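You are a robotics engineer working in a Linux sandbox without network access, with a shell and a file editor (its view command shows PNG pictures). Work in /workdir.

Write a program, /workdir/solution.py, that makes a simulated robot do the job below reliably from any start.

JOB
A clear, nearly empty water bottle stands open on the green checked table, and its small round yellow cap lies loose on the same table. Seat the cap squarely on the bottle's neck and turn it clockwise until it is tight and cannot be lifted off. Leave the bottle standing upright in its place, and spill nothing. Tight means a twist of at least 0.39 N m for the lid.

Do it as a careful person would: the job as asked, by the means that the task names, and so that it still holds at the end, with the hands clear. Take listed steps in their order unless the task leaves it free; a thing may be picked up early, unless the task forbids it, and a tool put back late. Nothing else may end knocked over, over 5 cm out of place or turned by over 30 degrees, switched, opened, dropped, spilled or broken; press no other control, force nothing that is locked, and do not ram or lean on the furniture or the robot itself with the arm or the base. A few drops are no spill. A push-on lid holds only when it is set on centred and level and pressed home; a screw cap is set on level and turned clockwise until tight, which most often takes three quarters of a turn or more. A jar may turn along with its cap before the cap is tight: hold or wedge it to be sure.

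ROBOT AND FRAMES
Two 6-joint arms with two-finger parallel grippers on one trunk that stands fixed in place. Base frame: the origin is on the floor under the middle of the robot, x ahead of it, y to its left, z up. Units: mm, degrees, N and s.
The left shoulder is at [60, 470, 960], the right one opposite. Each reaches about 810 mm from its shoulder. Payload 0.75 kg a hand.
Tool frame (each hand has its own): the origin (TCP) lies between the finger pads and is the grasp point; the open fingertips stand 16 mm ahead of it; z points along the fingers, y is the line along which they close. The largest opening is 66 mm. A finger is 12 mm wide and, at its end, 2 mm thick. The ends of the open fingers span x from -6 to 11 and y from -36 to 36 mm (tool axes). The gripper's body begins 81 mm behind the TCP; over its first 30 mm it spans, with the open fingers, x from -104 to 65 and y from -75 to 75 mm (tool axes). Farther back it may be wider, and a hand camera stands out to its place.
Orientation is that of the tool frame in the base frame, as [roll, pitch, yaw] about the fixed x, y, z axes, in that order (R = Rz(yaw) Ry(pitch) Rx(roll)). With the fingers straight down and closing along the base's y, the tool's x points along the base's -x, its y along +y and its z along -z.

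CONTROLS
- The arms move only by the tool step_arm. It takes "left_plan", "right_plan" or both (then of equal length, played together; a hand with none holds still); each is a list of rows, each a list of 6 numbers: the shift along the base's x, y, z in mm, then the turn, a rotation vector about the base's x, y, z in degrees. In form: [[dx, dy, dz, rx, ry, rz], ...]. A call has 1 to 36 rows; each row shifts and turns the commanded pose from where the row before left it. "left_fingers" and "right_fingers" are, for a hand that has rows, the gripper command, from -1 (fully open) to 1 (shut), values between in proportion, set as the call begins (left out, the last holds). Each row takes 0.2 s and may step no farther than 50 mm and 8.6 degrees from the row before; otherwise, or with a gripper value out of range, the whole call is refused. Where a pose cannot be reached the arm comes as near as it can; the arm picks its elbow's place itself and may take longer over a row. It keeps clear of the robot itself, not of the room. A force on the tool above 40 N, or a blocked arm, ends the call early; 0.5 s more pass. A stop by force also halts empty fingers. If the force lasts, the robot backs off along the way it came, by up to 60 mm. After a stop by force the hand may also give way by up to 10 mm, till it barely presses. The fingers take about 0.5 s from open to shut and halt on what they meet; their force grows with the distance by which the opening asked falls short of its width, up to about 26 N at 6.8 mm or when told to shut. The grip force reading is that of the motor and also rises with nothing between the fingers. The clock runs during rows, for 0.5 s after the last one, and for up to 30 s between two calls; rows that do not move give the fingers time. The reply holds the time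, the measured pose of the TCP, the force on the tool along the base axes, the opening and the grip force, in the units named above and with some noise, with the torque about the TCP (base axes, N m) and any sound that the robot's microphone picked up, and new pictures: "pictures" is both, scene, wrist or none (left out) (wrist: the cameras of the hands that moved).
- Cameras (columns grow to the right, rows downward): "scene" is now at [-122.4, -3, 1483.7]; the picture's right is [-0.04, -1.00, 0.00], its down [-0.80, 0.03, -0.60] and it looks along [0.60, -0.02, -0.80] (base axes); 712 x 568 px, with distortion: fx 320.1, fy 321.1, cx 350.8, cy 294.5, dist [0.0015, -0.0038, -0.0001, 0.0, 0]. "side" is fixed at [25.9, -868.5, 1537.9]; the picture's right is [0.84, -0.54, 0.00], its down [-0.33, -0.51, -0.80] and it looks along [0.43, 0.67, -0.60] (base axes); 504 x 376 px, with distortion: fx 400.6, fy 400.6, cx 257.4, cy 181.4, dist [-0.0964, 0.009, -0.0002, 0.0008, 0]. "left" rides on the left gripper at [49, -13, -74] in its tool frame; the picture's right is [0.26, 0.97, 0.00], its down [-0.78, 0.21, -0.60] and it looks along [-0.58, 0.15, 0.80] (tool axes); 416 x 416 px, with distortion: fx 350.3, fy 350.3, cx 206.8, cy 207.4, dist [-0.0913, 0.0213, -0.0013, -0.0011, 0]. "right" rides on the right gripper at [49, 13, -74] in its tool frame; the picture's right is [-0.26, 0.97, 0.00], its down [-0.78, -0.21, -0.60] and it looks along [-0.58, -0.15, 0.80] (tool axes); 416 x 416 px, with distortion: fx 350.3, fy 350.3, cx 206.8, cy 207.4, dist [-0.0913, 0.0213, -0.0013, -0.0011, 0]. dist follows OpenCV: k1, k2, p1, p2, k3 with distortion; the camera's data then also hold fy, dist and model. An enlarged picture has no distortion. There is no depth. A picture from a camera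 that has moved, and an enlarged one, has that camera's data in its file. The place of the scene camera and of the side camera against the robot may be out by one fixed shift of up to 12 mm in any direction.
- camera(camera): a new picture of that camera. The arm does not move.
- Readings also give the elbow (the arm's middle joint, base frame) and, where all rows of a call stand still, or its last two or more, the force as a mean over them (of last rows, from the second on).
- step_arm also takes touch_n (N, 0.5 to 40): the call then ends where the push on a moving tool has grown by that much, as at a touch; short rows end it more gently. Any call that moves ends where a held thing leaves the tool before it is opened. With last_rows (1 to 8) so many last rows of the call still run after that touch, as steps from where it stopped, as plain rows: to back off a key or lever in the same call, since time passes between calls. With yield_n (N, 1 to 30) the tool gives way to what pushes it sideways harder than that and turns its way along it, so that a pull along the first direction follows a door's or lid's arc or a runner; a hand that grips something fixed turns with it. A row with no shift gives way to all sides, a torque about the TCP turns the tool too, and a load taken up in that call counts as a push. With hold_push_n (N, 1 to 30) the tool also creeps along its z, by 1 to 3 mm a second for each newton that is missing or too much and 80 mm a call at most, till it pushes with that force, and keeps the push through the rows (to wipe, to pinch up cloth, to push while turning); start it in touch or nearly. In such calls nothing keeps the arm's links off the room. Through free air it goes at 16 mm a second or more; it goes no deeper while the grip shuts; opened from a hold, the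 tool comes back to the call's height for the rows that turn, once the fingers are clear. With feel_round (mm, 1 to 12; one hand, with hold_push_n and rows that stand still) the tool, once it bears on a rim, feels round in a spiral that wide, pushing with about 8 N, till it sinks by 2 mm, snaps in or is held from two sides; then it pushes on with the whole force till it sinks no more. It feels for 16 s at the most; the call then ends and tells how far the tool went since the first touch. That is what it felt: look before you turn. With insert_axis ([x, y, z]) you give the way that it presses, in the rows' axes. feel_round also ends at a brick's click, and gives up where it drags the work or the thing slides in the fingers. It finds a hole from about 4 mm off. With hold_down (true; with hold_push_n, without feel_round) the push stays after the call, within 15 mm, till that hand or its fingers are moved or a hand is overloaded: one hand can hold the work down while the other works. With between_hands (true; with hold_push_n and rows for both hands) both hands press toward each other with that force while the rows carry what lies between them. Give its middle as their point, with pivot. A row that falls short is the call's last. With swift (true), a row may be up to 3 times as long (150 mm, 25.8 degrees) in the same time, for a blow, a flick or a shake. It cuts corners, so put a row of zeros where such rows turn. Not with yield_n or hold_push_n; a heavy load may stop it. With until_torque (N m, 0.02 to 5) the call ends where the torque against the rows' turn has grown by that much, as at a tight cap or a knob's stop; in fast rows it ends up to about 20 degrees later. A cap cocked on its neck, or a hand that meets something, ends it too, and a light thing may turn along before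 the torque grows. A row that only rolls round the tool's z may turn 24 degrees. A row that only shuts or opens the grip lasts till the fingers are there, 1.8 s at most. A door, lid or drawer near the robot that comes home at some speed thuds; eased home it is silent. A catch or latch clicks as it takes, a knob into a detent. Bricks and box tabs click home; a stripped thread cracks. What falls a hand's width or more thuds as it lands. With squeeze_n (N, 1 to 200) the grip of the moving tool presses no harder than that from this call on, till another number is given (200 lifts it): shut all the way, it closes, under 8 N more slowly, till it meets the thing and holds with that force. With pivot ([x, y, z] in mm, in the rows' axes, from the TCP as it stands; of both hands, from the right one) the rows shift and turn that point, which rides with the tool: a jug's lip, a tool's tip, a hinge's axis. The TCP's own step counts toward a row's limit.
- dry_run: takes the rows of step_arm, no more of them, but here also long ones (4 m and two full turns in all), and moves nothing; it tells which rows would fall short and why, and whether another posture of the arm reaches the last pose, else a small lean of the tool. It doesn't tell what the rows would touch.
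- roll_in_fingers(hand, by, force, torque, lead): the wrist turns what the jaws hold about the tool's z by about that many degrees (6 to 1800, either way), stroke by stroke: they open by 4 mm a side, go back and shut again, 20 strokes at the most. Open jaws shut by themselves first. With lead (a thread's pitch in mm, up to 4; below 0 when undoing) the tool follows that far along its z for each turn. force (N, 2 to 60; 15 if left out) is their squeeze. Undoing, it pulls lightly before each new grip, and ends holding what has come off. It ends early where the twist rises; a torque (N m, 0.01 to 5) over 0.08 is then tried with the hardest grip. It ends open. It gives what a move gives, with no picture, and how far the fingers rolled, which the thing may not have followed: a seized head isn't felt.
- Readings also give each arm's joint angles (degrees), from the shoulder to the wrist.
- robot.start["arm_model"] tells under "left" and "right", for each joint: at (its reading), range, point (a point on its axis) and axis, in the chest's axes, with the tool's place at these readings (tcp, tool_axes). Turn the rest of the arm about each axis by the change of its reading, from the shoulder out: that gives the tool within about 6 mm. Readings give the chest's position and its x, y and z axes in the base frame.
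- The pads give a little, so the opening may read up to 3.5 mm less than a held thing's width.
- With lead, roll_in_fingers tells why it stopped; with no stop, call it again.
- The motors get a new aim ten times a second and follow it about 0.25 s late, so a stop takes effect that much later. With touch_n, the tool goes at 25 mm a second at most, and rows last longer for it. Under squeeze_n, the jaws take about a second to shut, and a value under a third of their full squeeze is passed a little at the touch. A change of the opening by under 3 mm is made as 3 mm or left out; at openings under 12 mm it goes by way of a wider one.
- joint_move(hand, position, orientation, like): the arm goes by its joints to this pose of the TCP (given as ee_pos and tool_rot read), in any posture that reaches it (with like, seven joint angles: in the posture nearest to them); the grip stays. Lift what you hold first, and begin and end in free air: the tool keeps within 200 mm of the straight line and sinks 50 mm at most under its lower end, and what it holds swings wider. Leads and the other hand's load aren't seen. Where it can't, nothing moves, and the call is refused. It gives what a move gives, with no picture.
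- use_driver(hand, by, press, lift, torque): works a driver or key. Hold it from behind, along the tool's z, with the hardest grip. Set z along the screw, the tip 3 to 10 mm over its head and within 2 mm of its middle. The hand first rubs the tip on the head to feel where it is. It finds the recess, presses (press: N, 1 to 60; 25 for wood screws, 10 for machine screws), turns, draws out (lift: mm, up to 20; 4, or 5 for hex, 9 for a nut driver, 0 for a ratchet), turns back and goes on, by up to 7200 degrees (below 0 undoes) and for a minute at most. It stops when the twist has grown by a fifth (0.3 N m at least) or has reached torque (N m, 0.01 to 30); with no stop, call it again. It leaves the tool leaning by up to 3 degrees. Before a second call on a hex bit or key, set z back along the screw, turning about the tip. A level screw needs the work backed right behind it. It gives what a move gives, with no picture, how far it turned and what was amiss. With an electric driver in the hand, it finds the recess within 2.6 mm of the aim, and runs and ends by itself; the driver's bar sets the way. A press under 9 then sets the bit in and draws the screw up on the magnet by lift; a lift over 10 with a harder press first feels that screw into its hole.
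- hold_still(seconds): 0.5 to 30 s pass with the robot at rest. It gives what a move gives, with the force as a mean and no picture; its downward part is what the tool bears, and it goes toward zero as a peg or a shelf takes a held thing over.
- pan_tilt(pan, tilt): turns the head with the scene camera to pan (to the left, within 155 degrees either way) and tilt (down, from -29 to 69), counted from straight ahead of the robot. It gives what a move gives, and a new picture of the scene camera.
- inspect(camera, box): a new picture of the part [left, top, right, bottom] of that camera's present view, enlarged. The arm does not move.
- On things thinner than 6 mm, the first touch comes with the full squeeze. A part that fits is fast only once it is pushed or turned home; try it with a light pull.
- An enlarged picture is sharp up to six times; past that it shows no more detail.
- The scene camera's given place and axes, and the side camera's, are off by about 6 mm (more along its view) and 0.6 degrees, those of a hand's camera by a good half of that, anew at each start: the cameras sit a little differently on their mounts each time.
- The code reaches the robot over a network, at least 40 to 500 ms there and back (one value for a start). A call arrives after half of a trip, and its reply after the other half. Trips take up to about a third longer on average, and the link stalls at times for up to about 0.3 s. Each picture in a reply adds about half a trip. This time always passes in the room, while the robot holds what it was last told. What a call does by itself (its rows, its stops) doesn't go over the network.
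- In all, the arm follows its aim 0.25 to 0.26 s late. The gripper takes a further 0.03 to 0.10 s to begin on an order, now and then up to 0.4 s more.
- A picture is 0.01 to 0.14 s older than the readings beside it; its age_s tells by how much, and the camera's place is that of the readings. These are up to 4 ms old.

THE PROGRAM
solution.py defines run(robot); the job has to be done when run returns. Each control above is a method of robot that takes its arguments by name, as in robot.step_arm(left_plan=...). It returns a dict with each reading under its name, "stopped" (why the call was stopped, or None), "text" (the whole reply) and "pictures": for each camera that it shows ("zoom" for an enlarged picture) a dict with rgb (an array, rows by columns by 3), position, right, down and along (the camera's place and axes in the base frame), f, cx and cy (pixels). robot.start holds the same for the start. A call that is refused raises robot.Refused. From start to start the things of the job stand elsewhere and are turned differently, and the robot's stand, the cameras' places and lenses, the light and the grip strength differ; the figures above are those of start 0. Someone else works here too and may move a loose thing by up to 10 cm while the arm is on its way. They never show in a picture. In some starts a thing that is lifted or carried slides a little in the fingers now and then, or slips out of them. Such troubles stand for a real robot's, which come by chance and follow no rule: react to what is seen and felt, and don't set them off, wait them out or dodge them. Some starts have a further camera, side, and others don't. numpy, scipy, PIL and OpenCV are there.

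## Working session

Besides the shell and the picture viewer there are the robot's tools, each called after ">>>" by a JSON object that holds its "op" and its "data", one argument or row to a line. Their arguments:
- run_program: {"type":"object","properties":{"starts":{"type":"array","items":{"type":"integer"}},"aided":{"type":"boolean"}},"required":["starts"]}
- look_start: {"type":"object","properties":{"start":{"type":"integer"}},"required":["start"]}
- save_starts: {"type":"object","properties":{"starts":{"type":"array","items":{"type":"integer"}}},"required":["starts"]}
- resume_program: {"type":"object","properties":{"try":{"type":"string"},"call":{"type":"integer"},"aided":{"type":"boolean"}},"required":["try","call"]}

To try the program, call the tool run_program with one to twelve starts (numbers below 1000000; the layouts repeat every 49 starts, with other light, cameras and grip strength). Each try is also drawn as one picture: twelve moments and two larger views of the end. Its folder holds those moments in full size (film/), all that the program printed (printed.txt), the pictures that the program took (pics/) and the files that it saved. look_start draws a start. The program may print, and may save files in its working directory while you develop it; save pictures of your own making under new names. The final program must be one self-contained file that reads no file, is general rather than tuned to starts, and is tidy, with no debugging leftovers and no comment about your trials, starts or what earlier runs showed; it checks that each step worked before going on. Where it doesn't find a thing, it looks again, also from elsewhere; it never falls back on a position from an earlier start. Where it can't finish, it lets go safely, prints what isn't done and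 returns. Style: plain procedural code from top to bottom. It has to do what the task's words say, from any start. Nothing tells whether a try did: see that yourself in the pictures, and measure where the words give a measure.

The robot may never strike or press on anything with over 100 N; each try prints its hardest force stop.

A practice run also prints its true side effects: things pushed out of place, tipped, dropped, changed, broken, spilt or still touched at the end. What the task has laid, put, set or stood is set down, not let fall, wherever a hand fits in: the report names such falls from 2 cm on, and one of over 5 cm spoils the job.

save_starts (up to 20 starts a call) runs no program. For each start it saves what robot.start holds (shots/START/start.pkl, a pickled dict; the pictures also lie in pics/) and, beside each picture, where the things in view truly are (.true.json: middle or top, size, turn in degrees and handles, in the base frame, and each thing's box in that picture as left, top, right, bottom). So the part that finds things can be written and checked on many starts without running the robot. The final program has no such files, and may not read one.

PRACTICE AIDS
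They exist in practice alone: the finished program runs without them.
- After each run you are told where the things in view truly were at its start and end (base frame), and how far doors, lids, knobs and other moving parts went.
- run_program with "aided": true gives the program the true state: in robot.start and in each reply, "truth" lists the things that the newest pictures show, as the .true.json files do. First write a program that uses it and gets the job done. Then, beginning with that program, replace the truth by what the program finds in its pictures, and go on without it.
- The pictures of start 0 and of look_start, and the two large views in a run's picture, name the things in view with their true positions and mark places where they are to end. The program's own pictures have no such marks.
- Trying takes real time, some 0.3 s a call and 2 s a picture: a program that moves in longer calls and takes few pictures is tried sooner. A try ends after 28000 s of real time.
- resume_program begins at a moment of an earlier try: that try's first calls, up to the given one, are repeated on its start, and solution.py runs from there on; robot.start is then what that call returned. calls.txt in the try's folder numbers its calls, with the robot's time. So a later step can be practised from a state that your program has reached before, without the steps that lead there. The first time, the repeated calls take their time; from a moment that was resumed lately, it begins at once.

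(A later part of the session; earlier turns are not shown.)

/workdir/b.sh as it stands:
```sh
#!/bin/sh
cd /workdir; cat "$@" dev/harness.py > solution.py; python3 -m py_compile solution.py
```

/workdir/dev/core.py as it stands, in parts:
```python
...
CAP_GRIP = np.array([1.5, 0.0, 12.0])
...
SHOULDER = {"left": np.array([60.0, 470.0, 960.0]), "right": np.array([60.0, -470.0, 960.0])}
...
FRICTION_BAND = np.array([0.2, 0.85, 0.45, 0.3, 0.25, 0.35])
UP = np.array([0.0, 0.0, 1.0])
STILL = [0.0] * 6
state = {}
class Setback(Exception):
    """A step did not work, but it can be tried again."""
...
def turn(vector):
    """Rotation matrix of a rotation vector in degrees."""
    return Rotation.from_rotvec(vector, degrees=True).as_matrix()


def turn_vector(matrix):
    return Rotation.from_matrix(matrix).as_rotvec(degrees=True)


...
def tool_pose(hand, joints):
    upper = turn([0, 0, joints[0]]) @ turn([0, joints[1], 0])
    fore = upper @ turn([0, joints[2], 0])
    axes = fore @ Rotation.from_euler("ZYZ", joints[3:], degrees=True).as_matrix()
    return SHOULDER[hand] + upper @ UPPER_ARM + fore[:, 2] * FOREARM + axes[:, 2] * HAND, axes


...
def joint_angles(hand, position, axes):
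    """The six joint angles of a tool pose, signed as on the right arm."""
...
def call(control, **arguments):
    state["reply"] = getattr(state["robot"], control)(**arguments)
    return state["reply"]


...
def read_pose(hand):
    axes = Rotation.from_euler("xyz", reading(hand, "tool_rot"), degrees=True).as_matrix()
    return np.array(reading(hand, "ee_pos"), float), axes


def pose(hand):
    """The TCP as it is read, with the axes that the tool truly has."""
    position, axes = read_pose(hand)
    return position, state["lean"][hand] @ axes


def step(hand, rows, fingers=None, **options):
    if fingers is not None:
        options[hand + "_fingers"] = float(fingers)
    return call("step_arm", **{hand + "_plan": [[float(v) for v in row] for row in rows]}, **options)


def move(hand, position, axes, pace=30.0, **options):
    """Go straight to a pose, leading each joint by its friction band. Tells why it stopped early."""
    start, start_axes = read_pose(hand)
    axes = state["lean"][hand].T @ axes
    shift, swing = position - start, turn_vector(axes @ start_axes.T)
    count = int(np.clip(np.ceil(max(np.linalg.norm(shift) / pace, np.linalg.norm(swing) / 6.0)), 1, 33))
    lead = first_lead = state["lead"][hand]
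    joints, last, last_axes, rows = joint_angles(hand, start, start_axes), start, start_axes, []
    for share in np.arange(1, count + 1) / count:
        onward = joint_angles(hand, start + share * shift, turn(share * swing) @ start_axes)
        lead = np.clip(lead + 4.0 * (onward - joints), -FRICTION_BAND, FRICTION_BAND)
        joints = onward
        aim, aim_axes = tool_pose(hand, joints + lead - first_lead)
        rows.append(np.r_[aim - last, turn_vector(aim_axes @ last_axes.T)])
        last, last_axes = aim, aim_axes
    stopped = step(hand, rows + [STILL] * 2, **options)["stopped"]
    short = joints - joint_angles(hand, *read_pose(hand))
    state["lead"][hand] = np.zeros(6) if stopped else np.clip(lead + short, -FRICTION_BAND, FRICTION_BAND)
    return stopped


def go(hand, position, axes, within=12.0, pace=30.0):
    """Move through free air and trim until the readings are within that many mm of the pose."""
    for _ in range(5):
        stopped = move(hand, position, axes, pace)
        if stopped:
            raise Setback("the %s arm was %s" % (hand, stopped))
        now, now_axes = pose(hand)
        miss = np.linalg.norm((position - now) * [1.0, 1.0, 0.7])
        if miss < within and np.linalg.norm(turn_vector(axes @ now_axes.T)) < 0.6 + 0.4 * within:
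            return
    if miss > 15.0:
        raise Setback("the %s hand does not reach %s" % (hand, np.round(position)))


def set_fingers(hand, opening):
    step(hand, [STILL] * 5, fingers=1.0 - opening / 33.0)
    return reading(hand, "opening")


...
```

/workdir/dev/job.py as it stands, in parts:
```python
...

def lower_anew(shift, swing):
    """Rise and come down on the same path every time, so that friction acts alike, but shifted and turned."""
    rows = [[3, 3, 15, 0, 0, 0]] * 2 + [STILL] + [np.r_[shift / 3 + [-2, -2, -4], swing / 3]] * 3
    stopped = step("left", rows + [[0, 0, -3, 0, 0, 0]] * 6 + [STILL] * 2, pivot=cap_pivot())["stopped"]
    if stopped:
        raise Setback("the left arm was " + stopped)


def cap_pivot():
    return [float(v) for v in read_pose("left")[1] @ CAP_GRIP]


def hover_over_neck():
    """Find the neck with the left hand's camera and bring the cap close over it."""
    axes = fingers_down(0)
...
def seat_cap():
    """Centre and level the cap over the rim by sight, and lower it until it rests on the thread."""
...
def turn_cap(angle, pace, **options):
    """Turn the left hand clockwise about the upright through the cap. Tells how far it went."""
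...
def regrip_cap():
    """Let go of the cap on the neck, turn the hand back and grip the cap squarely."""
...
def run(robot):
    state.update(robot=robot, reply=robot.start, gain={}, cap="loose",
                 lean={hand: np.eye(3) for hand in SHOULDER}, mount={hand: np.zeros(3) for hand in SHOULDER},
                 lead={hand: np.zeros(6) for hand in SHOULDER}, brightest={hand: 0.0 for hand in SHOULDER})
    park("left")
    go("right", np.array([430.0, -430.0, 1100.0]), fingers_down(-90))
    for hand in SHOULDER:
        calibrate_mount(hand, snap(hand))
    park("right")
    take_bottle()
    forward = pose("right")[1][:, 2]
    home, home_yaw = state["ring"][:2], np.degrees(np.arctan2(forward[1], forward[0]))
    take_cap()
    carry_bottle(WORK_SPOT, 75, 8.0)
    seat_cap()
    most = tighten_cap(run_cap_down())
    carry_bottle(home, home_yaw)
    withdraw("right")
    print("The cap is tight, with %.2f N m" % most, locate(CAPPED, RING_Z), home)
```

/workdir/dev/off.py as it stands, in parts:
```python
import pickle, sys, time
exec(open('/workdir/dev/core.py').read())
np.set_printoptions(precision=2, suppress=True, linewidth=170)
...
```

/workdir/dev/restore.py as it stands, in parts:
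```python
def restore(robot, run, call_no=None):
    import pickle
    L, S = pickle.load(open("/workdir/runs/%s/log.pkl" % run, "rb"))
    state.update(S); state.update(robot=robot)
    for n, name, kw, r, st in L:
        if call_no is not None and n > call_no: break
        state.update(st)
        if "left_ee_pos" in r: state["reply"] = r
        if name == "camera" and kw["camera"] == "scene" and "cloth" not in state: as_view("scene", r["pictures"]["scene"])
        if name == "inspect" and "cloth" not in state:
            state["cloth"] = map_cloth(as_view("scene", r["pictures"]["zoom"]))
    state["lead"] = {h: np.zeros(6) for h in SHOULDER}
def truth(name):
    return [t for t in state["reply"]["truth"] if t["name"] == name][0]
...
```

```bash
cd /workdir && cat > /tmp/cmd.py <<'E'
import pickle,sys,numpy as np
np.set_printoptions(precision=1,suppress=True,linewidth=170)
L,S=pickle.load(open('runs/%s/log.pkl'%sys.argv[1],'rb'))
h=sys.argv[2]; lo,hi=int(sys.argv[3]),int(sys.argv[4])
import glob
st=pickle.load(open('shots/%s/start.pkl'%sys.argv[1].split('start')[1],'rb'))
cmd=np.array(st[h+'_ee_pos'])
for n,name,kw,r,s in L:
    if h+'_plan' in kw: cmd=cmd+np.array(kw[h+'_plan'])[:,:3].sum(0)
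    if h+'_ee_pos' in r and lo<=n<=hi:
        print(n,r['clock'],'*' if h+'_plan' in kw else ' ','pos',np.array(r[h+'_ee_pos']),'cmd-pos',cmd-r[h+'_ee_pos'],'F',r[h+'_force'],'q',r[h+'_joint angles'][:4],'lead',s['lead'][h].round(2).tolist(),r[h+'_opening'])
E
python3 /tmp/cmd.py 022_start6 right 20 135
```

```text
20 30.9 * pos [ 397.6 -116.4  933.1] cmd-pos [ 3.1  2.7 -2.3] F [-10.6, -7.1, 5.4] q [25.3, 31.1, 0.0, 117.8] lead [0.2, 0.5, -0.14, 0.25, -0.11, 0.23] 66.1
21 32.3 * pos [ 396.9 -116.5  932.5] cmd-pos [0.3 1.4 9.5] F [9.2, 3.9, -8.9] q [25.4, 31.1, 0.0, 118.2] lead [0.2, 0.29, 0.11, 0.3, -0.07, 0.13] 66.1
22 33.7 * pos [ 394.6 -117.4  932.9] cmd-pos [ 2.2 -0.3 11.9] F [11.1, 7.9, -10.3] q [25.4, 30.9, 0.0, 118.6] lead [0.12, -0.85, 0.45, 0.08, 0.25, -0.09] 66.1
23 35.2 * pos [ 396.1 -118.1  935.7] cmd-pos [ 5.   1.7 13.8] F [-2.8, 0.0, -9.9] q [25.1, 30.4, 0.0, 118.3] lead [-0.2, -0.85, 0.22, -0.3, 0.13, 0.35] 66.1
26 38.3 * pos [ 397.4 -118.2  937.3] cmd-pos [ 3.7  1.8 12.2] F [-2.8, -0.1, -6.9] q [25.0, 30.3, 0.0, 118.1] lead [-0.02, -0.72, -0.37, 0.17, 0.01, -0.35] 40.0
27 40.4 * pos [ 397.6 -118.   938.1] cmd-pos [ 3.5  1.6 11.4] F [-3.0, -1.6, -0.2] q [25.0, 30.2, 0.0, 118.0] lead [-0.02, -0.72, -0.37, 0.17, 0.01, -0.35] 29.6
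28 41.7   pos [ 397.8 -117.9  938.5] cmd-pos [ 3.3  1.5 11. ] F [-1.7, -0.6, -0.8] q [25.0, 30.2, 0.0, 118.0] lead [-0.02, -0.72, -0.37, 0.17, 0.01, -0.35] 29.6
32 47.5   pos [ 398.2 -117.9  940.1] cmd-pos [2.9 1.5 9.4] F [0.6, 0.6, -5.3] q [25.0, 30.1, 0.0, 117.8] lead [-0.02, -0.72, -0.37, 0.17, 0.01, -0.35] 29.6
35 50.8   pos [ 398.6 -117.5  940.9] cmd-pos [2.5 1.1 8.6] F [0.4, 0.7, -5.3] q [25.0, 30.1, 0.0, 117.8] lead [-0.02, -0.72, -0.37, 0.17, 0.01, -0.35] 29.6
38 54.2   pos [ 398.8 -117.7  941.6] cmd-pos [2.3 1.3 7.9] F [0.9, 0.3, -5.5] q [25.0, 30.0, 0.0, 117.7] lead [-0.02, -0.72, -0.37, 0.17, 0.01, -0.35] 29.6
41 57.1   pos [ 398.8 -117.7  942. ] cmd-pos [2.3 1.3 7.5] F [1.4, 0.4, -4.5] q [25.0, 30.0, 0.0, 117.7] lead [-0.02, -0.72, -0.37, 0.17, 0.01, -0.35] 29.3
42 58.6   pos [ 398.9 -117.7  942.1] cmd-pos [2.2 1.3 7.4] F [2.0, 0.7, -5.1] q [25.0, 30.0, 0.0, 117.7] lead [-0.02, -0.72, -0.37, 0.17, 0.01, -0.35] 29.3
45 62.0   pos [ 399.  -117.7  942.4] cmd-pos [2.1 1.3 7.1] F [2.0, 1.4, -4.3] q [25.0, 29.9, 0.0, 117.7] lead [-0.02, -0.72, -0.37, 0.17, 0.01, -0.35] 29.3
46 64.1   pos [ 399.  -117.7  942.6] cmd-pos [2.1 1.3 6.9] F [1.0, 1.2, -4.7] q [25.0, 29.9, 0.0, 117.7] lead [-0.02, -0.72, -0.37, 0.17, 0.01, -0.35] 29.3
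47 66.9   pos [ 399.1 -117.6  942.9] cmd-pos [2.  1.2 6.6] F [2.5, 0.9, -4.5] q [25.0, 29.9, 0.0, 117.7] lead [-0.02, -0.72, -0.37, 0.17, 0.01, -0.35] 29.3
48 70.2   pos [ 399.  -117.4  943.1] cmd-pos [2.1 1.  6.4] F [0.9, 0.3, -3.8] q [25.0, 29.8, 0.0, 117.7] lead [-0.02, -0.72, -0.37, 0.17, 0.01, -0.35] 29.3
49 71.6   pos [ 399.  -117.4  943.2] cmd-pos [2.1 1.  6.3] F [1.0, 1.0, -4.2] q [25.0, 29.8, 0.0, 117.7] lead [-0.02, -0.72, -0.37, 0.17, 0.01, -0.35] 29.3
50 73.4 * pos [ 397.7 -118.   963.2] cmd-pos [ 0.4  0.7 13. ] F [9.7, 3.3, -11.4] q [25.0, 25.9, 0.0, 118.1] lead [-0.02, -0.72, -0.37, 0.17, 0.01, -0.35] 29.3
51 75.0 * pos [ 398.7 -117.9  972. ] cmd-pos [ 2.4  1.6 17.2] F [-1.3, -0.9, -10.7] q [25.0, 24.9, 0.0, 118.1] lead [-0.02, -0.85, -0.18, -0.14, -0.03, 0.23] 29.3
52 79.9 * pos [423.7 134.9 953.7] cmd-pos [1.5 3.9 7.4] F [-12.5, -18.4, 4.6] q [52.3, 48.8, 0.0, 73.4] lead [-0.04, -0.81, -0.45, 0.0, 0.25, -0.35] 29.3
53 81.3 * pos [424.7 137.2 960.6] cmd-pos [ 1.5  2.1 27.2] F [-6.0, -5.0, -2.5] q [52.3, 48.8, 0.0, 72.4] lead [0.18, 0.38, -0.45, 0.3, 0.25, 0.35] 29.3
55 83.3 * pos [424.2 136.9 956.4] cmd-pos [ 0.5  0.2 25.6] F [9.8, 13.0, -7.5] q [52.3, 48.8, 0.0, 72.6] lead [0.07, -0.85, -0.0, 0.3, 0.25, 0.33] 29.3
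56 84.8 * pos [423.4 135.5 955.3] cmd-pos [1.2 1.4 3.5] F [0.6, 0.7, 2.8] q [52.3, 48.7, 0.0, 73.2] lead [0.07, -0.85, 0.45, -0.24, -0.25, 0.35] 29.3
57 86.4 * pos [423.7 135.2 949.2] cmd-pos [0.9 1.7 3.6] F [-2.4, -3.1, 4.5] q [52.3, 49.3, 0.0, 73.3] lead [0.06, 0.85, -0.28, -0.26, -0.12, 0.35] 29.3
58 88.0 * pos [423.5 135.1 943.2] cmd-pos [1.1 1.8 3.6] F [-2.4, -3.6, 3.6] q [52.3, 49.9, 0.0, 73.3] lead [0.06, 0.85, -0.28, -0.26, -0.12, 0.35] 29.3
59 89.7 * pos [423.5 134.8 938.1] cmd-pos [1.1 2.1 2.7] F [-3.1, -3.8, 5.4] q [52.3, 50.5, 0.0, 73.3] lead [0.06, 0.85, -0.28, -0.26, -0.12, 0.35] 29.3
60 91.5 * pos [423.4 134.7 938. ] cmd-pos [ 1.2  2.2 -3.2] F [-5.7, -7.9, 7.4] q [52.3, 50.7, 0.0, 73.3] lead [0.06, 0.85, -0.28, -0.26, -0.12, 0.35] 29.3
61 93.1 * pos [423.5 134.7 938. ] cmd-pos [ 1.1  2.2 -9.2] F [-7.7, -11.7, 10.2] q [52.3, 51.0, 0.0, 73.2] lead [0.06, 0.85, -0.28, -0.26, -0.12, 0.35] 29.3
62 94.4 * pos [423.9 134.7 937.9] cmd-pos [0.7 2.2 3.6] F [0.4, -1.1, 1.1] q [52.3, 50.9, 0.0, 73.2] lead [0.06, 0.85, -0.28, -0.26, -0.12, 0.35] 29.3
63 96.4 * pos [423.9 134.8 936.5] cmd-pos [0.7 2.1 5. ] F [0.1, -0.1, 1.3] q [52.3, 50.9, 0.0, 73.2] lead [0.06, 0.85, -0.28, -0.26, -0.12, 0.35] 66.1
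66 99.2 * pos [427.8 133.5 938.5] cmd-pos [3.4 0.8 4.7] F [-11.1, -13.5, 7.2] q [51.9, 55.3, 0.0, 70.8] lead [0.06, 0.85, -0.28, -0.26, -0.12, 0.35] 66.1
67 100.7 * pos [426.3 134.5 938.1] cmd-pos [0.  2.5 1.5] F [-7.2, -10.6, 4.9] q [52.1, 55.4, 0.0, 70.8] lead [-0.12, 0.85, -0.45, 0.24, 0.25, 0.18] 66.1
68 102.1 * pos [425.7 134.2 932.1] cmd-pos [3.5 0.8 4.4] F [-12.7, -13.2, 6.5] q [52.0, 55.9, 0.0, 70.7] lead [0.12, 0.85, -0.45, -0.03, 0.25, 0.35] 66.1
69 103.5 * pos [427.5 133.6 931.4] cmd-pos [ 3.   1.6 19.9] F [1.3, 1.1, -3.0] q [52.0, 56.0, 0.0, 70.7] lead [-0.12, 0.57, -0.41, 0.23, 0.08, 0.13] 66.1
70 105.0 * pos [426.8 134.2 931.9] cmd-pos [ 0.3  2.5 24.1] F [7.8, 9.2, -7.1] q [52.1, 55.9, 0.0, 70.7] lead [0.01, -0.81, -0.25, 0.3, -0.09, -0.24] 66.1
73 107.6 * pos [425.1 134.5 930.5] cmd-pos [ 3.6 -0.3 23.7] F [10.5, 14.3, -8.0] q [52.1, 55.9, 0.0, 70.9] lead [0.09, -0.85, -0.23, -0.15, 0.25, 0.33] 66.1
74 109.0 * pos [427.7 132.9 930.5] cmd-pos [ 4.1  0.8 29.1] F [8.7, 12.0, -10.4] q [52.0, 55.8, 0.0, 70.9] lead [-0.2, -0.85, 0.21, -0.06, -0.12, -0.05] 66.1
75 110.5 * pos [427.6 133.7 931.5] cmd-pos [ 0.5  3.4 35.9] F [0.9, 0.2, -6.9] q [52.1, 55.8, 0.0, 70.9] lead [-0.07, -0.85, -0.1, 0.3, -0.04, 0.01] 66.1
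76 111.9 * pos [426.4 134.1 933.8] cmd-pos [ 0.5  3.2 36.5] F [0.6, 0.9, -7.9] q [52.1, 55.7, 0.0, 70.8] lead [0.19, -0.85, -0.45, 0.06, 0.25, -0.35] 66.1
79 115.2 * pos [425.9 134.7 936.3] cmd-pos [ 1.   2.6 34. ] F [5.6, 3.9, -9.2] q [52.2, 55.6, 0.0, 70.7] lead [0.11, -0.85, -0.41, -0.3, 0.08, -0.17] 40.0
80 117.2 * pos [424.7 135.6 937.8] cmd-pos [ 2.2  1.7 32.5] F [0.0, -0.8, -0.8] q [52.2, 55.5, 0.0, 70.5] lead [0.11, -0.85, -0.41, -0.3, 0.08, -0.17] 30.2
81 118.5   pos [424.9 135.5 938.7] cmd-pos [ 2.   1.8 31.6] F [1.0, 0.5, 0.2] q [52.2, 55.5, 0.0, 70.5] lead [0.11, -0.85, -0.41, -0.3, 0.08, -0.17] 30.2
82 121.1   pos [424.9 135.7 939.8] cmd-pos [ 2.   1.6 30.5] F [2.2, 1.9, -6.0] q [52.2, 55.4, 0.0, 70.4] lead [0.11, -0.85, -0.41, -0.3, 0.08, -0.17] 30.2
83 122.6   pos [425.  135.9 940.3] cmd-pos [ 1.9  1.4 30. ] F [0.8, 1.7, -6.6] q [52.2, 55.4, 0.0, 70.4] lead [0.11, -0.85, -0.41, -0.3, 0.08, -0.17] 30.2
84 124.0   pos [425.2 135.9 941.1] cmd-pos [ 1.7  1.4 29.2] F [2.2, 3.5, -5.9] q [52.2, 55.4, 0.0, 70.4] lead [0.11, -0.85, -0.41, -0.3, 0.08, -0.17] 30.2
87 126.8   pos [425.  135.9 941.9] cmd-pos [ 1.9  1.4 28.4] F [2.9, 2.7, -4.9] q [52.2, 55.3, 0.0, 70.4] lead [0.11, -0.85, -0.41, -0.3, 0.08, -0.17] 30.2
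90 129.7   pos [425.1 135.8 942.9] cmd-pos [ 1.8  1.5 27.4] F [3.3, 3.3, -5.4] q [52.2, 55.3, 0.0, 70.3] lead [0.11, -0.85, -0.41, -0.3, 0.08, -0.17] 30.2
91 131.1   pos [425.2 135.8 943.3] cmd-pos [ 1.7  1.5 27. ] F [3.5, 3.8, -5.0] q [52.2, 55.2, 0.0, 70.3] lead [0.11, -0.85, -0.41, -0.3, 0.08, -0.17] 30.2
92 132.5   pos [425.2 136.1 943.6] cmd-pos [ 1.7  1.2 26.7] F [3.7, 3.4, -5.6] q [52.2, 55.2, 0.0, 70.3] lead [0.11, -0.85, -0.41, -0.3, 0.08, -0.17] 30.2
93 134.0   pos [425.2 136.1 944. ] cmd-pos [ 1.7  1.2 26.3] F [3.7, 3.3, -4.8] q [52.2, 55.2, 0.0, 70.3] lead [0.11, -0.85, -0.41, -0.3, 0.08, -0.17] 30.2
94 137.7   pos [425.3 136.1 944.8] cmd-pos [ 1.6  1.2 25.5] F [2.7, 4.6, -4.8] q [52.2, 55.1, 0.0, 70.3] lead [0.11, -0.85, -0.41, -0.3, 0.08, -0.17] 30.2
99 143.4   pos [425.4 136.  946.1] cmd-pos [ 1.5  1.3 24.2] F [2.0, 2.9, -4.5] q [52.2, 55.0, 0.0, 70.3] lead [0.11, -0.85, -0.41, -0.3, 0.08, -0.17] 29.9
104 148.8   pos [425.5 136.1 947. ] cmd-pos [ 1.4  1.2 23.3] F [1.7, 2.2, -3.8] q [52.2, 55.0, 0.0, 70.3] lead [0.11, -0.85, -0.41, -0.3, 0.08, -0.17] 28.1
105 152.2   pos [426.8 135.4 945.3] cmd-pos [ 0.1  1.9 25. ] F [1.6, 1.9, -4.1] q [52.1, 55.0, 0.0, 70.4] lead [0.11, -0.85, -0.41, -0.3, 0.08, -0.17] 24.4
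106 155.6   pos [426.3 135.5 945.1] cmd-pos [ 0.6  1.8 25.2] F [1.7, 0.7, -2.7] q [52.1, 55.0, 0.0, 70.4] lead [0.11, -0.85, -0.41, -0.3, 0.08, -0.17] 24.1
107 159.1   pos [426.8 135.1 945.2] cmd-pos [ 0.1  2.2 25.1] F [0.7, -0.6, -4.1] q [52.1, 55.0, 0.0, 70.4] lead [0.11, -0.85, -0.41, -0.3, 0.08, -0.17] 24.1
108 161.1   pos [433.3 131.5 945.7] cmd-pos [-6.4  5.8 24.6] F [-0.2, -4.0, -3.8] q [51.5, 55.0, 0.0, 70.5] lead [0.11, -0.85, -0.41, -0.3, 0.08, -0.17] 24.1
109 162.6   pos [428.5 134.2 945.6] cmd-pos [-1.6  3.1 24.7] F [0.2, -1.4, -2.9] q [51.9, 54.9, 0.0, 70.5] lead [0.11, -0.85, -0.41, -0.3, 0.08, -0.17] 24.1
110 168.0   pos [426.9 135.3 947.2] cmd-pos [ 0.   2.  23.1] F [0.0, 0.6, -3.5] q [52.1, 54.9, 0.0, 70.4] lead [0.11, -0.85, -0.41, -0.3, 0.08, -0.17] 24.1
111 169.4   pos [426.8 135.5 947.5] cmd-pos [ 0.1  1.8 22.8] F [1.1, 1.2, -3.9] q [52.1, 54.9, 0.0, 70.3] lead [0.11, -0.85, -0.41, -0.3, 0.08, -0.17] 24.1
112 170.8   pos [426.7 135.5 947.7] cmd-pos [ 0.2  1.8 22.6] F [0.9, 1.5, -2.8] q [52.1, 54.9, 0.0, 70.3] lead [0.11, -0.85, -0.41, -0.3, 0.08, -0.17] 24.1
115 173.5   pos [426.6 135.6 948.1] cmd-pos [ 0.3  1.7 22.2] F [0.9, 1.8, -2.8] q [52.1, 54.8, 0.0, 70.3] lead [0.11, -0.85, -0.41, -0.3, 0.08, -0.17] 24.1
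116 175.0   pos [426.5 135.7 948.3] cmd-pos [ 0.4  1.6 22. ] F [1.3, 1.0, -2.2] q [52.1, 54.8, 0.0, 70.3] lead [0.11, -0.85, -0.41, -0.3, 0.08, -0.17] 24.1
117 176.4   pos [426.4 135.7 948.5] cmd-pos [ 0.5  1.6 21.8] F [1.1, 1.7, -3.2] q [52.1, 54.8, 0.0, 70.3] lead [0.11, -0.85, -0.41, -0.3, 0.08, -0.17] 24.1
118 177.8   pos [426.2 135.9 948.6] cmd-pos [ 0.7  1.4 21.7] F [0.5, 0.9, -3.0] q [52.2, 54.8, 0.0, 70.3] lead [0.11, -0.85, -0.41, -0.3, 0.08, -0.17] 24.1
119 179.2   pos [426.2 135.9 948.8] cmd-pos [ 0.7  1.4 21.5] F [1.0, 1.2, -3.2] q [52.2, 54.8, 0.0, 70.3] lead [0.11, -0.85, -0.41, -0.3, 0.08, -0.17] 24.1
122 181.9   pos [426.  136.  949.1] cmd-pos [ 0.9  1.3 21.2] F [1.1, 1.0, -2.0] q [52.2, 54.8, 0.0, 70.3] lead [0.11, -0.85, -0.41, -0.3, 0.08, -0.17] 24.1
123 183.4   pos [426.  136.  949.5] cmd-pos [ 0.9  1.3 20.8] F [1.4, 2.4, -3.0] q [52.2, 54.8, 0.0, 70.3] lead [0.11, -0.85, -0.41, -0.3, 0.08, -0.17] 24.1
124 184.8   pos [425.9 136.1 949.6] cmd-pos [ 1.   1.2 20.7] F [0.9, 1.9, -2.8] q [52.2, 54.7, 0.0, 70.3] lead [0.11, -0.85, -0.41, -0.3, 0.08, -0.17] 24.1
127 188.3   pos [425.8 136.1 949.9] cmd-pos [ 1.1  1.2 20.4] F [0.7, 1.4, -2.4] q [52.2, 54.7, 0.0, 70.3] lead [0.11, -0.85, -0.41, -0.3, 0.08, -0.17] 24.1
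128 190.4   pos [424.6 136.7 951.1] cmd-pos [ 2.3  0.6 19.2] F [1.2, 1.7, -1.7] q [52.3, 54.7, 0.0, 70.2] lead [0.11, -0.85, -0.41, -0.3, 0.08, -0.17] 24.1
129 193.8   pos [428.  134.6 946.4] cmd-pos [-1.1  2.7 23.9] F [1.3, 0.6, -3.5] q [52.0, 54.8, 0.0, 70.4] lead [0.11, -0.85, -0.41, -0.3, 0.08, -0.17] 24.1
130 196.4   pos [426.9 135.2 946.4] cmd-pos [ 0.   2.1 23.9] F [4.7, 4.0, -1.4] q [52.1, 54.8, 0.0, 70.4] lead [0.11, -0.85, -0.41, -0.3, 0.08, -0.17] 24.1
131 198.4 * pos [426.9 135.2 946.4] cmd-pos [ 0.   2.1 23.9] F [-0.2, 0.5, -0.6] q [52.1, 54.8, 0.0, 70.5] lead [0.11, -0.85, -0.41, -0.3, 0.08, -0.17] 66.1
132 200.4 * pos [426.7 132.4 906.8] cmd-pos [-0.3  3.9 16.1] F [-11.3, -15.6, 8.5] q [52.2, 58.8, 0.0, 70.3] lead [0.11, -0.85, -0.41, -0.3, 0.08, -0.17] 66.1
133 202.1 * pos [426.4 135.8 915.8] cmd-pos [ 1.9  3.1 34.8] F [-5.9, -7.5, -1.3] q [52.2, 58.9, 0.0, 68.9] lead [0.17, 0.46, -0.45, -0.3, 0.25, 0.17] 66.1
134 204.1 * pos [427.3 135.1 916.4] cmd-pos [ 1.   3.8 34.2] F [-2.2, -3.9, 0.3] q [52.1, 58.8, 0.0, 68.9] lead [-0.0, -0.85, -0.18, -0.3, 0.07, 0.11] 44.7
135 205.7   pos [427.6 135.1 916.8] cmd-pos [ 0.7  3.8 33.8] F [-2.2, -4.8, -0.8] q [52.1, 58.8, 0.0, 68.9] lead [-0.0, -0.85, -0.18, -0.3, 0.07, 0.11] 44.4
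```

```bash
cd /workdir && python3 - <<'E'
import re
c=open('dev/core.py').read()
c=c.replace('''def move(hand, position, axes, pace=30.0, **options):''','''def lead_of(hand):
    """How far each joint's aim is ahead of the joint. Joints at rest creep up to their aims."""
    lead, since = state["lead"][hand]
    return lead * np.exp((since - state["reply"]["clock"]) / CREEP_TIME)


def move(hand, position, axes, pace=30.0):''')
c=c.replace('''    lead = first_lead = state["lead"][hand]
''','''    lead = first_lead = lead_of(hand)
''')
c=c.replace('''    stopped = step(hand, rows + [STILL] * 2, **options)["stopped"]
    short = joints - joint_angles(hand, *read_pose(hand))
    state["lead"][hand] = np.zeros(6) if stopped else np.clip(lead + short, -FRICTION_BAND, FRICTION_BAND)
''','''    stopped = step(hand, rows + [STILL] * 2)["stopped"]
    lead = np.clip(lead + joints - joint_angles(hand, *read_pose(hand)), -FRICTION_BAND, FRICTION_BAND)
    state["lead"][hand] = (np.zeros(6) if stopped else lead, state["reply"]["clock"])
''')
c=c.replace('''UP = np.array([0.0, 0.0, 1.0])''','''CREEP_TIME = 20.0
UP = np.array([0.0, 0.0, 1.0])''')
c=c.replace('''def set_fingers(hand, opening):''','''def bear_down(hand, share):
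    """Take the lead off the joints but for a push downward, so that the hand does not creep up."""
    position, axes = read_pose(hand)
    lead = share * FRICTION_BAND * [0, 1, 1, 0, 0, 0]
    aim, aim_axes = tool_pose(hand, joint_angles(hand, position, axes) + lead - lead_of(hand))
    row = np.r_[aim - position, turn_vector(aim_axes @ axes.T)] / 4.0
    step(hand, [row] * 4 + [STILL] * 2)
    state["lead"][hand] = (lead, state["reply"]["clock"])


def set_fingers(hand, opening):''')
open('dev/core.py','w').write(c)
r=open('dev/restore.py').read()
r=r.replace('''    state["lead"] = {h: np.zeros(6) for h in SHOULDER}
''','''    state["lead"] = {h: v if isinstance(v, tuple) else (v, state["reply"]["clock"] - 3) for h, v in state["lead"].items()}
''')
open('dev/restore.py','w').write(r)
j=open('dev/job.py').read()
j=j.replace("lead={hand: np.zeros(6) for hand in SHOULDER}","lead={hand: (np.zeros(6), 0.0) for hand in SHOULDER}")
open('dev/job.py','w').write(j)
E
cat > dev/e23.py <<'E'
def show():
    r=state["reply"]; b=truth("water bottle"); l=truth("lid")
    print("      R", r["right_ee_pos"], r["right_force"], r["right_opening"], "Mz %.2f"%r["right_moment"][2], "rel", (l["yaw"]-b["yaw"])%360)
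def run(robot):
    restore(robot, "022_start6", 80)
    bear_down("right", 0.8); show()
    seat_cap(); show()
    for _ in range(3):
        turn_cap(55.0, 5.0, hold_push_n=5, until_torque=0.2); show()
    position, axes = pose("right")
    set_fingers("right", 66.0)
    move("right", position - 28.0 * UP, axes, 6.0)
    set_fingers("right", 0.0)
    bear_down("right", 1.2); show()
    regrip_cap(); show()
    for _ in range(3):
        turn_cap(55.0, 5.0, hold_push_n=5, until_torque=0.2); show()
        if state["reply"]["stopped"]: break
    for _ in range(10):
        turn_cap(2.5, 1.3); show()
E
./b.sh dev/core.py dev/job.py dev/restore.py dev/e23.py
```

```text
(no output)
```

>>> {"op": "resume_program", "data": {
  "try": "022_start6",
  "call": 80,
  "aided": true
}}

```text
start 6: the program crashed; ended at 148 s after 24 calls; force stops 0; side effects: water bottle was pushed out of place; water bottle is still touched; water bottle/cap is still touched; picture: runs/023_start6/film.png
truly, at the start (base frame, mm): water bottle middle [395.0, -116.0, 856.0], turned -16.0 degrees; lid middle [450.0, 100.0, 756.0], turned -90.0 degrees
truly, at the end (base frame, mm): water bottle middle [425.0, 132.0, 857.0], turned -27.0 degrees; lid middle [425.0, 131.0, 990.0], turned -51.0 degrees; full paper roll middle [668.0, 133.0, 778.0], turned 60.0 degrees; printer feed button middle [698.0, 13.0, 796.0], slid to -0.0 (shut 0.0, open 2.0); printer test button middle [701.0, -5.0, 796.0], slid to -0.0 (shut 0.0, open 2.0); ballpoint pen middle [604.0, -98.0, 755.0], turned -73.0 degrees; printer power button middle [705.0, -24.0, 796.0], slid to -0.0 (shut 0.0, open 2.0); lid release button middle [745.0, 50.0, 798.0], slid to -0.0 (shut 0.0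, open 3.0); packing tape roll middle [644.0, 371.0, 776.0], turned -34.0 degrees; tape dispenser middle [677.0, 354.0, 783.0], turned -34.0 degrees; dispenser roller middle [709.0, 312.0, 780.0], turned to 0.0 degrees (shut 0.0, open 360.0); label printer middle [743.0, 2.0, 775.0], turned -80.0 degrees; paper end middle [746.0, 2.0, 790.0], its own corners [[747.0, 30.0, 764.0], [756.0, -25.0, 764.0], [763.0, -24.0, 808.0], [754.0, 31.0, 808.0]], 40% lying open; printer lid middle [770.0, 7.0, 801.0], turned to 0.3 degrees (shut 0.0, open 112.0); dispenser roller middle [688.0, 439.0, 780.0], turned to 0.0 degrees (shut 0.0, open 360.0); tape dispenser middle [659.0, 483.0, 783.0], turned -38.0 degrees
truly, parts that move: printer power button slides from 0 (shut) to 2 (open) mm: -0 at the start, -0 to -0 on the way, -0 at the end; printer test button slides from 0 (shut) to 2 (open) mm: -0 at the start, -0 to -0 on the way, -0 at the end; printer feed button slides from 0 (shut) to 2 (open) mm: -0 at the start, -0 to -0 on the way, -0 at the end; lid release button slides from 0 (shut) to 3 (open) mm: -0 at the start, -0 to -0 on the way, -0 at the end; printer lid turns from 0 (shut) to 112 (open) degrees: 0.3 at the start, 0.3 to 0.3 on the way, 0.3 at the end; dispenser roller turns from 0 (shut) to 360 (open) degrees: 0 at the start, 0 to 0 on the way, 0 at the end; dispenser roller turns from 0 (shut) to 360 (open) degrees: 0 at the start, 0 to 0 on the way, 0 at the end; dispenser roller turns from 0 (shut) to 360 (open) degrees: 0 at the start, 0 to 0 on the way, 0 at the end
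8 129.1 L [434.2, 132.6, 1026.0] q7 41.1 F [12.6, -12.0, 1.5] M [0.3, 0.19, 0.1] op 29.9/32.4    | bottle [426, 132, 857] y-27.0 t1 | lid [431, 131, 1018] y-50.0 t0
  9 camera ['left']
    lean left [1. 1. 1. 1. 1.] [-2.2  0.6  1.3] [-3.8  0.9  7.9] 2591
    fit ring 645 0.18 [424.1 132.6 953.3] 0.95
 10 inspect ['left', [162, 29, 272, 139]]
    fit ring 7607 0.16 [424.7 133.  950.7] 0.93
 11 131.9 L [424.2, 133.0, 998.8] q7 42.1 F [21.7, -18.2, 6.2] M [0.32, 0.18, -0.03] op 29.9/33.1    | bottle [425, 132, 857] y-27.0 t1 | lid [421, 131, 991] y-50.0 t1
 12 135.5 L [423.1, 133.1, 993.8] q7 42.2 F [18.9, -18.1, 5.2] M [0.28, 0.16, -0.03] op 29.9/33.0    | bottle [425, 132, 857] y-27.0 t1 | lid [420, 131, 986] y-50.0 t1
 13 camera ['right']
 14 inspect ['right', [54, 0, 308, 254]]
    fit ring 6730 0.61 [425.8 134.  953.6] 1.0
 15 camera ['scene']
 16 inspect ['scene', [233, 223, 352, 318]]
    fit ring 1024 0.32 [415.3 131.9 959.8] 1.0
    cap over neck [-4.81, 0.72, 37.03, 2.18] share 0.57 95
 17 141.3 L [427.2, 132.7, 984.3] q7 42.7 F [19.3, -17.5, 3.9] M [0.19, 0.29, -0.03] op 29.9/32.7    | bottle [425, 132, 857] y-27.0 t1 | lid [424, 131, 976] y-51.0 t3
 18 camera ['right']
 19 inspect ['right', [54, 0, 309, 254]]
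    fit ring 6572 0.63 [425.7 134.2 953.5] 1.0
 20 camera ['scene']
 21 inspect ['scene', [233, 223, 352, 318]]
    fit ring 996 0.32 [415.3 131.8 959.8] 1.0
    cap over neck [-0.51, 0.22, 27.15, -2.14] share 0.68 112
 22 147.1 L [428.7, 132.9, 998.2] q7 42.0 F [9.4, -6.3, 5.8] M [0.35, 0.18, -0.03] op 29.9/32.1    | bottle [425, 132, 857] y-27.0 t1 | lid [426, 131, 990] y-51.0 t2
 23 camera ['right']
 24 inspect ['right', [54, 0, 309, 254]]
    fit ring 6707 0.61 [425.7 133.9 953.6] 1.0
Traceback (most recent call last):
  File "solution.py", line 889, in run
    _run(_Spy(robot))
    ~~~~^^^^^^^^^^^^^
  File "solution.py", line 843, in run
    seat_cap(); show()
    ~~~~~~~~^^
  File "solution.py", line 697, in seat_cap
    offset, tilt = cap_over_neck(state["ring"], hover)
                   ~~~~~~~~~~~~~^^^^^^^^^^^^^^^^^^^^^^
  File "solution.py", line 459, in cap_over_neck
    raise Setback("the %s camera does not show the cap over the neck" % camera)
<run_path>.Setback: the right camera does not show the cap over the neck
```

```bash
cd /workdir && python3 -c "
import pickle,numpy as np
np.set_printoptions(precision=1,suppress=True,linewidth=170)
for run,lo,hi in (('023_start6',1,24),('022_start6',82,105)):
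  L,S=pickle.load(open('runs/%s/log.pkl'%run,'rb'))
  for n,name,kw,r,st in L:
    if lo<=n<=hi and name=='step_arm':
        h='left' if 'left_plan' in kw else 'right'
        print(n,h,np.array(kw[h+'_plan']).sum(0), r[h+'_ee_pos'], r[h+'_tool_rot'], r[h+'_joint angles'], r['right_ee_pos'], r['right_force'])
"; ls dev
```

```text
1 right [  0.1  -2.9 -22.4  -1.6   1.6  -0.3] [426.2, 133.7, 937.2] [9.0, -79.9, -112.6] [52.2, 55.5, 0.0, 71.1, 149.0, 51.8, 23.3] [426.2, 133.7, 937.2] [5.4, 7.0, 0.3]
3 left [  48.2 -171.4    1.7    0.8    1.5   -0.2] [426.9, 133.1, 1067.8] [177.5, 0.1, 178.3] [43.3, 34.4, 0.0, 37.4, -2.0, 109.8, 41.0] [426.1, 133.5, 937.2] [4.1, 4.3, 0.0]
6 left [  6.3   1.8 -36.   -1.   -1.2   1.2] [433.4, 131.9, 1014.9] [177.2, -0.1, 179.0] [43.0, 32.7, 0.0, 50.7, -2.0, 98.5, 41.6] [426.1, 133.4, 937.2] [3.8, 2.9, -0.2]
7 left [ 0.8  0.6  9.3 -0.6 -0.6 -0.6] [433.4, 132.5, 1019.6] [177.4, 0.1, 179.0] [42.9, 32.5, 0.0, 50.2, -2.0, 99.0, 41.6] [426.1, 133.4, 937.2] [2.4, 3.4, 0.2]
8 left [ 0.8  0.   4.6 -0.4 -0.4 -0.2] [434.2, 132.6, 1026.0] [177.8, 0.5, 178.7] [42.8, 32.3, 0.0, 49.3, -2.0, 99.5, 41.1] [426.1, 133.4, 937.2] [2.3, 3.5, 0.5]
11 left [-11.1  -1.3 -30.7   0.2   0.2   0.1] [424.2, 133.0, 998.8] [178.0, 0.8, 178.7] [43.6, 29.4, 0.0, 59.4, -2.0, 92.0, 42.1] [426.0, 133.3, 937.2] [1.7, 3.1, -0.1]
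12 left [ 0.  0. -5.  0.  0.  0.] [423.1, 133.1, 993.8] [178.0, 0.7, 178.7] [43.6, 29.2, 0.0, 60.7, -1.9, 90.9, 42.2] [426.0, 133.3, 937.2] [1.9, 2.3, -0.3]
17 left [ 4.8 -0.7 -9.5  0.  -2.2  0. ] [427.2, 132.7, 984.3] [178.0, 2.7, 178.6] [43.9, 28.8, 0.0, 63.2, -3.3, 87.4, 42.7] [426.0, 133.2, 937.2] [0.6, 1.9, -0.3]
22 left [ 0.5 -0.2  0.3 -0.   2.1 -0. ] [428.7, 132.9, 998.2] [179.1, 2.1, 178.7] [43.3, 28.7, 0.0, 60.7, -2.1, 89.7, 42.0] [425.9, 133.2, 937.3] [1.1, 1.2, 1.2]
82 left [  48.8 -172.2    0.1    1.     1.4   -0.1] [426.8, 131.6, 1066.7] [177.2, 0.1, 178.2] [43.6, 34.8, 0.0, 37.0, -2.2, 110.0, 41.0] [424.9, 135.7, 939.8] [2.2, 1.9, -6.0]
83 left [-1.   5.  14.2 -1.3 -0.8 -0.3] [427.6, 132.6, 1065.6] [177.4, -0.2, 177.8] [43.3, 34.8, 0.0, 37.2, -1.9, 109.9, 40.4] [425.0, 135.9, 940.3] [0.8, 1.7, -6.6]
84 left [-0.4  2.7  8.  -0.5 -0.5  0.4] [426.5, 134.8, 1070.9] [177.3, -0.3, 178.1] [43.2, 34.8, 0.0, 36.1, -1.9, 111.1, 40.5] [425.2, 135.9, 941.1] [2.2, 3.5, -5.9]
87 left [  6.3   1.1 -43.5  -0.3  -0.8   1.4] [431.2, 137.3, 1028.0] [178.1, 0.8, 179.4] [42.6, 30.5, 0.0, 52.0, -1.9, 98.2, 41.8] [425.0, 135.9, 941.9] [2.9, 2.7, -4.9]
90 left [ -9.2  -1.8 -20.8  -0.1  -0.3  -1. ] [423.7, 137.7, 1008.2] [178.2, 1.1, 178.9] [43.2, 28.2, 0.0, 59.6, -2.0, 92.6, 42.0] [425.1, 135.8, 942.9] [3.3, 3.3, -5.4]
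91 left [  1.7  -1.9 -10.    0.7   1.1  -0.2] [422.8, 137.4, 1007.9] [178.4, 0.9, 178.7] [43.2, 28.2, 0.0, 59.7, -1.8, 92.6, 41.8] [425.2, 135.8, 943.3] [3.5, 3.8, -5.0]
92 left [ 3.4 -0.4 -5.4  0.9  0.1 -0. ] [425.4, 137.2, 1007.9] [177.9, 1.1, 178.7] [43.3, 28.7, 0.0, 58.9, -2.3, 93.1, 41.8] [425.2, 136.1, 943.6] [3.7, 3.4, -5.6]
93 left [-0.8 -1.2 -7.9  0.   0.9 -0. ] [425.5, 136.0, 1004.0] [177.9, 0.8, 178.6] [43.3, 29.2, 0.0, 58.8, -2.1, 92.9, 41.8] [425.2, 136.1, 944.0] [3.7, 3.3, -4.8]
94 left [ 0.  0. -5.  0.  0.  0.] [426.4, 135.2, 994.3] [177.7, 0.4, 178.6] [43.2, 29.8, 0.0, 59.6, -2.0, 91.9, 41.7] [425.3, 136.1, 944.8] [2.7, 4.6, -4.8]
99 left [ 1.2  0.3 -0.8  0.   0.   0. ] [427.4, 135.9, 994.1] [177.8, 0.2, 178.6] [43.0, 29.9, 0.0, 59.6, -1.8, 91.9, 41.5] [425.4, 136.0, 946.1] [2.0, 2.9, -4.5]
104 left [  0.    0.  -15.7   0.    0.    0. ] [427.8, 136.7, 978.4] [177.7, 0.4, 178.5] [43.0, 29.8, 0.0, 62.6, -1.9, 88.8, 41.5] [425.5, 136.1, 947.0] [1.7, 2.2, -3.8]
105 left [  0.    0.    0.    0.6   2.1 -55. ] [428.6, 135.3, 970.5] [178.6, -0.6, 123.8] [42.9, 29.5, 0.0, 64.7, -1.5, 86.1, -13.3] [426.8, 135.4, 945.3] [1.6, 1.9, -4.1]
base.py
core.py
core_old.py
e1.py
e2.py
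e20.py
e21.py
e22.py
e23.py
e24.py
e25.py
e26.py
e27.py
e3.py
harness.py
job.py
job1.py
off.py
restore.py
tile.py
vis.py
```

```bash
cd /workdir && python3 - <<'E'
c=open('dev/core.py').read()
a=c.index('def lead_of(hand):'); b=c.index('def go(hand')
c=c[:a]+'''def joint_rows(hand, changes):
    """The rows that change the joints' aims by these angles, one after the other, and then rest."""
    joints = joint_angles(hand, *read_pose(hand))
    poses = [tool_pose(hand, joints + total) for total in np.cumsum([np.zeros(6), *changes], axis=0)]
    return [np.r_[new[0] - old[0], turn_vector(new[1] @ old[1].T)] for old, new in zip(poses, poses[1:])] + [STILL] * 2


def lead_of(hand):
    """How far each joint's aim is ahead of the joint. Joints at rest creep up to their aims."""
    lead, since = state["lead"][hand]
    return lead * np.exp((since - state["reply"]["clock"]) / CREEP_TIME)


def move(hand, position, axes, pace=30.0):
    """Go straight to a pose, leading each joint by its friction band. Tells why it stopped early."""
    start, start_axes = read_pose(hand)
    shift, swing = position - start, turn_vector(state["lean"][hand].T @ axes @ start_axes.T)
    count = int(np.clip(np.ceil(max(np.linalg.norm(shift) / pace, np.linalg.norm(swing) / 6.0)), 1, 33))
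    joints, lead, changes = joint_angles(hand, start, start_axes), lead_of(hand), []
    for share in np.arange(1, count + 1) / count:
        onward = joint_angles(hand, start + share * shift, turn(share * swing) @ start_axes)
        new_lead = np.clip(lead + 4.0 * (onward - joints), -FRICTION_BAND, FRICTION_BAND)
        changes.append(onward - joints + new_lead - lead)
        joints, lead = onward, new_lead
    stopped = step(hand, joint_rows(hand, changes))["stopped"]
    lead = np.clip(lead + joints - joint_angles(hand, *read_pose(hand)), -FRICTION_BAND, FRICTION_BAND)
    state["lead"][hand] = (np.zeros(6) if stopped else lead, state["reply"]["clock"])
    return stopped


'''+c[b:]
a=c.index('def bear_down('); b=c.index('def set_fingers(')
c=c[:a]+'''def bear_down(hand, share):
    """Take the lead off the joints but for a push downward, so that the hand does not creep up."""
    lead = share * FRICTION_BAND * [0, 1, 1, 0, 0, 0]
    step(hand, joint_rows(hand, [(lead - lead_of(hand)) / 4.0] * 4))
    state["lead"][hand] = (lead, state["reply"]["clock"])


'''+c[b:]
open('dev/core.py','w').write(c)
j=open('dev/job.py').read()
a=j.index('def lower_anew('); b=j.index('def cap_pivot(')
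j=j[:a]+'''def lower_anew(shift, swing):
    """Rise and come down on the same path every time, so that friction acts alike, but shifted and turned."""
    position, axes = read_pose("left")
    aim = position + axes @ CAP_GRIP + shift - turn(swing) @ axes @ CAP_GRIP
    change = joint_angles("left", aim, turn(swing) @ axes) - joint_angles("left", position, axes)
    rise = np.array([1.0, -2.5, -2.0, 1.2, 4.5, 1.2])
    slack = np.sign(rise) * FRICTION_BAND * [1, 1, 0, 1, 0, 1]
    changes = [rise / 2] * 2 + [change / 2] * 2 + [-(rise + slack) / 8] * 8 + [STILL] * 2 + [slack]
    stopped = step("left", joint_rows("left", changes))["stopped"]
    if stopped:
        raise Setback("the left arm was " + stopped)


'''+j[b:]
open('dev/job.py','w').write(j)
E
cat > dev/e23.py <<'E'
def run(robot):
    restore(robot, "022_start6", 80)
    bear_down("right", 0.8)
    call("pan_tilt", pan=0, tilt=48)
    hover_over_neck()
    out=[]
    def cap(): p,a=read_pose("left"); return p+a@CAP_GRIP, a
    for sh,sw in [((0,0,0),0),((0,0,0),0),((0,0,0),0),((1,0,0),0),((0,1,0),0),((-1,-1,-3),0),((0,0,0),2.5),((0,0,0),-2.5),((-2,2,0),0),((2,-2,0),0),((.5,.5,0),0),((-.5,0,0),0)]:
        p,a=cap()
        lower_anew(np.array(sh,float), np.array([0,sw,0.]))
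        q,b=cap()
        out.append("%s %s -> %s %s"%(sh,sw,q-p,turn_vector(b@a.T)))
    p,a=cap(); call("hold_still",seconds=3); q,b=cap(); out.append("creep %s"%(q-p))
    p,a=cap(); step("left", [[0, 0, -0.8, 0, 0, 0]] * 10 + [STILL] * 2); q,b=cap(); out.append("descent %s"%(q-p))
    print("\n".join(out))
E
./b.sh dev/core.py dev/job.py dev/restore.py dev/e23.py
```

```text
(no output)
```

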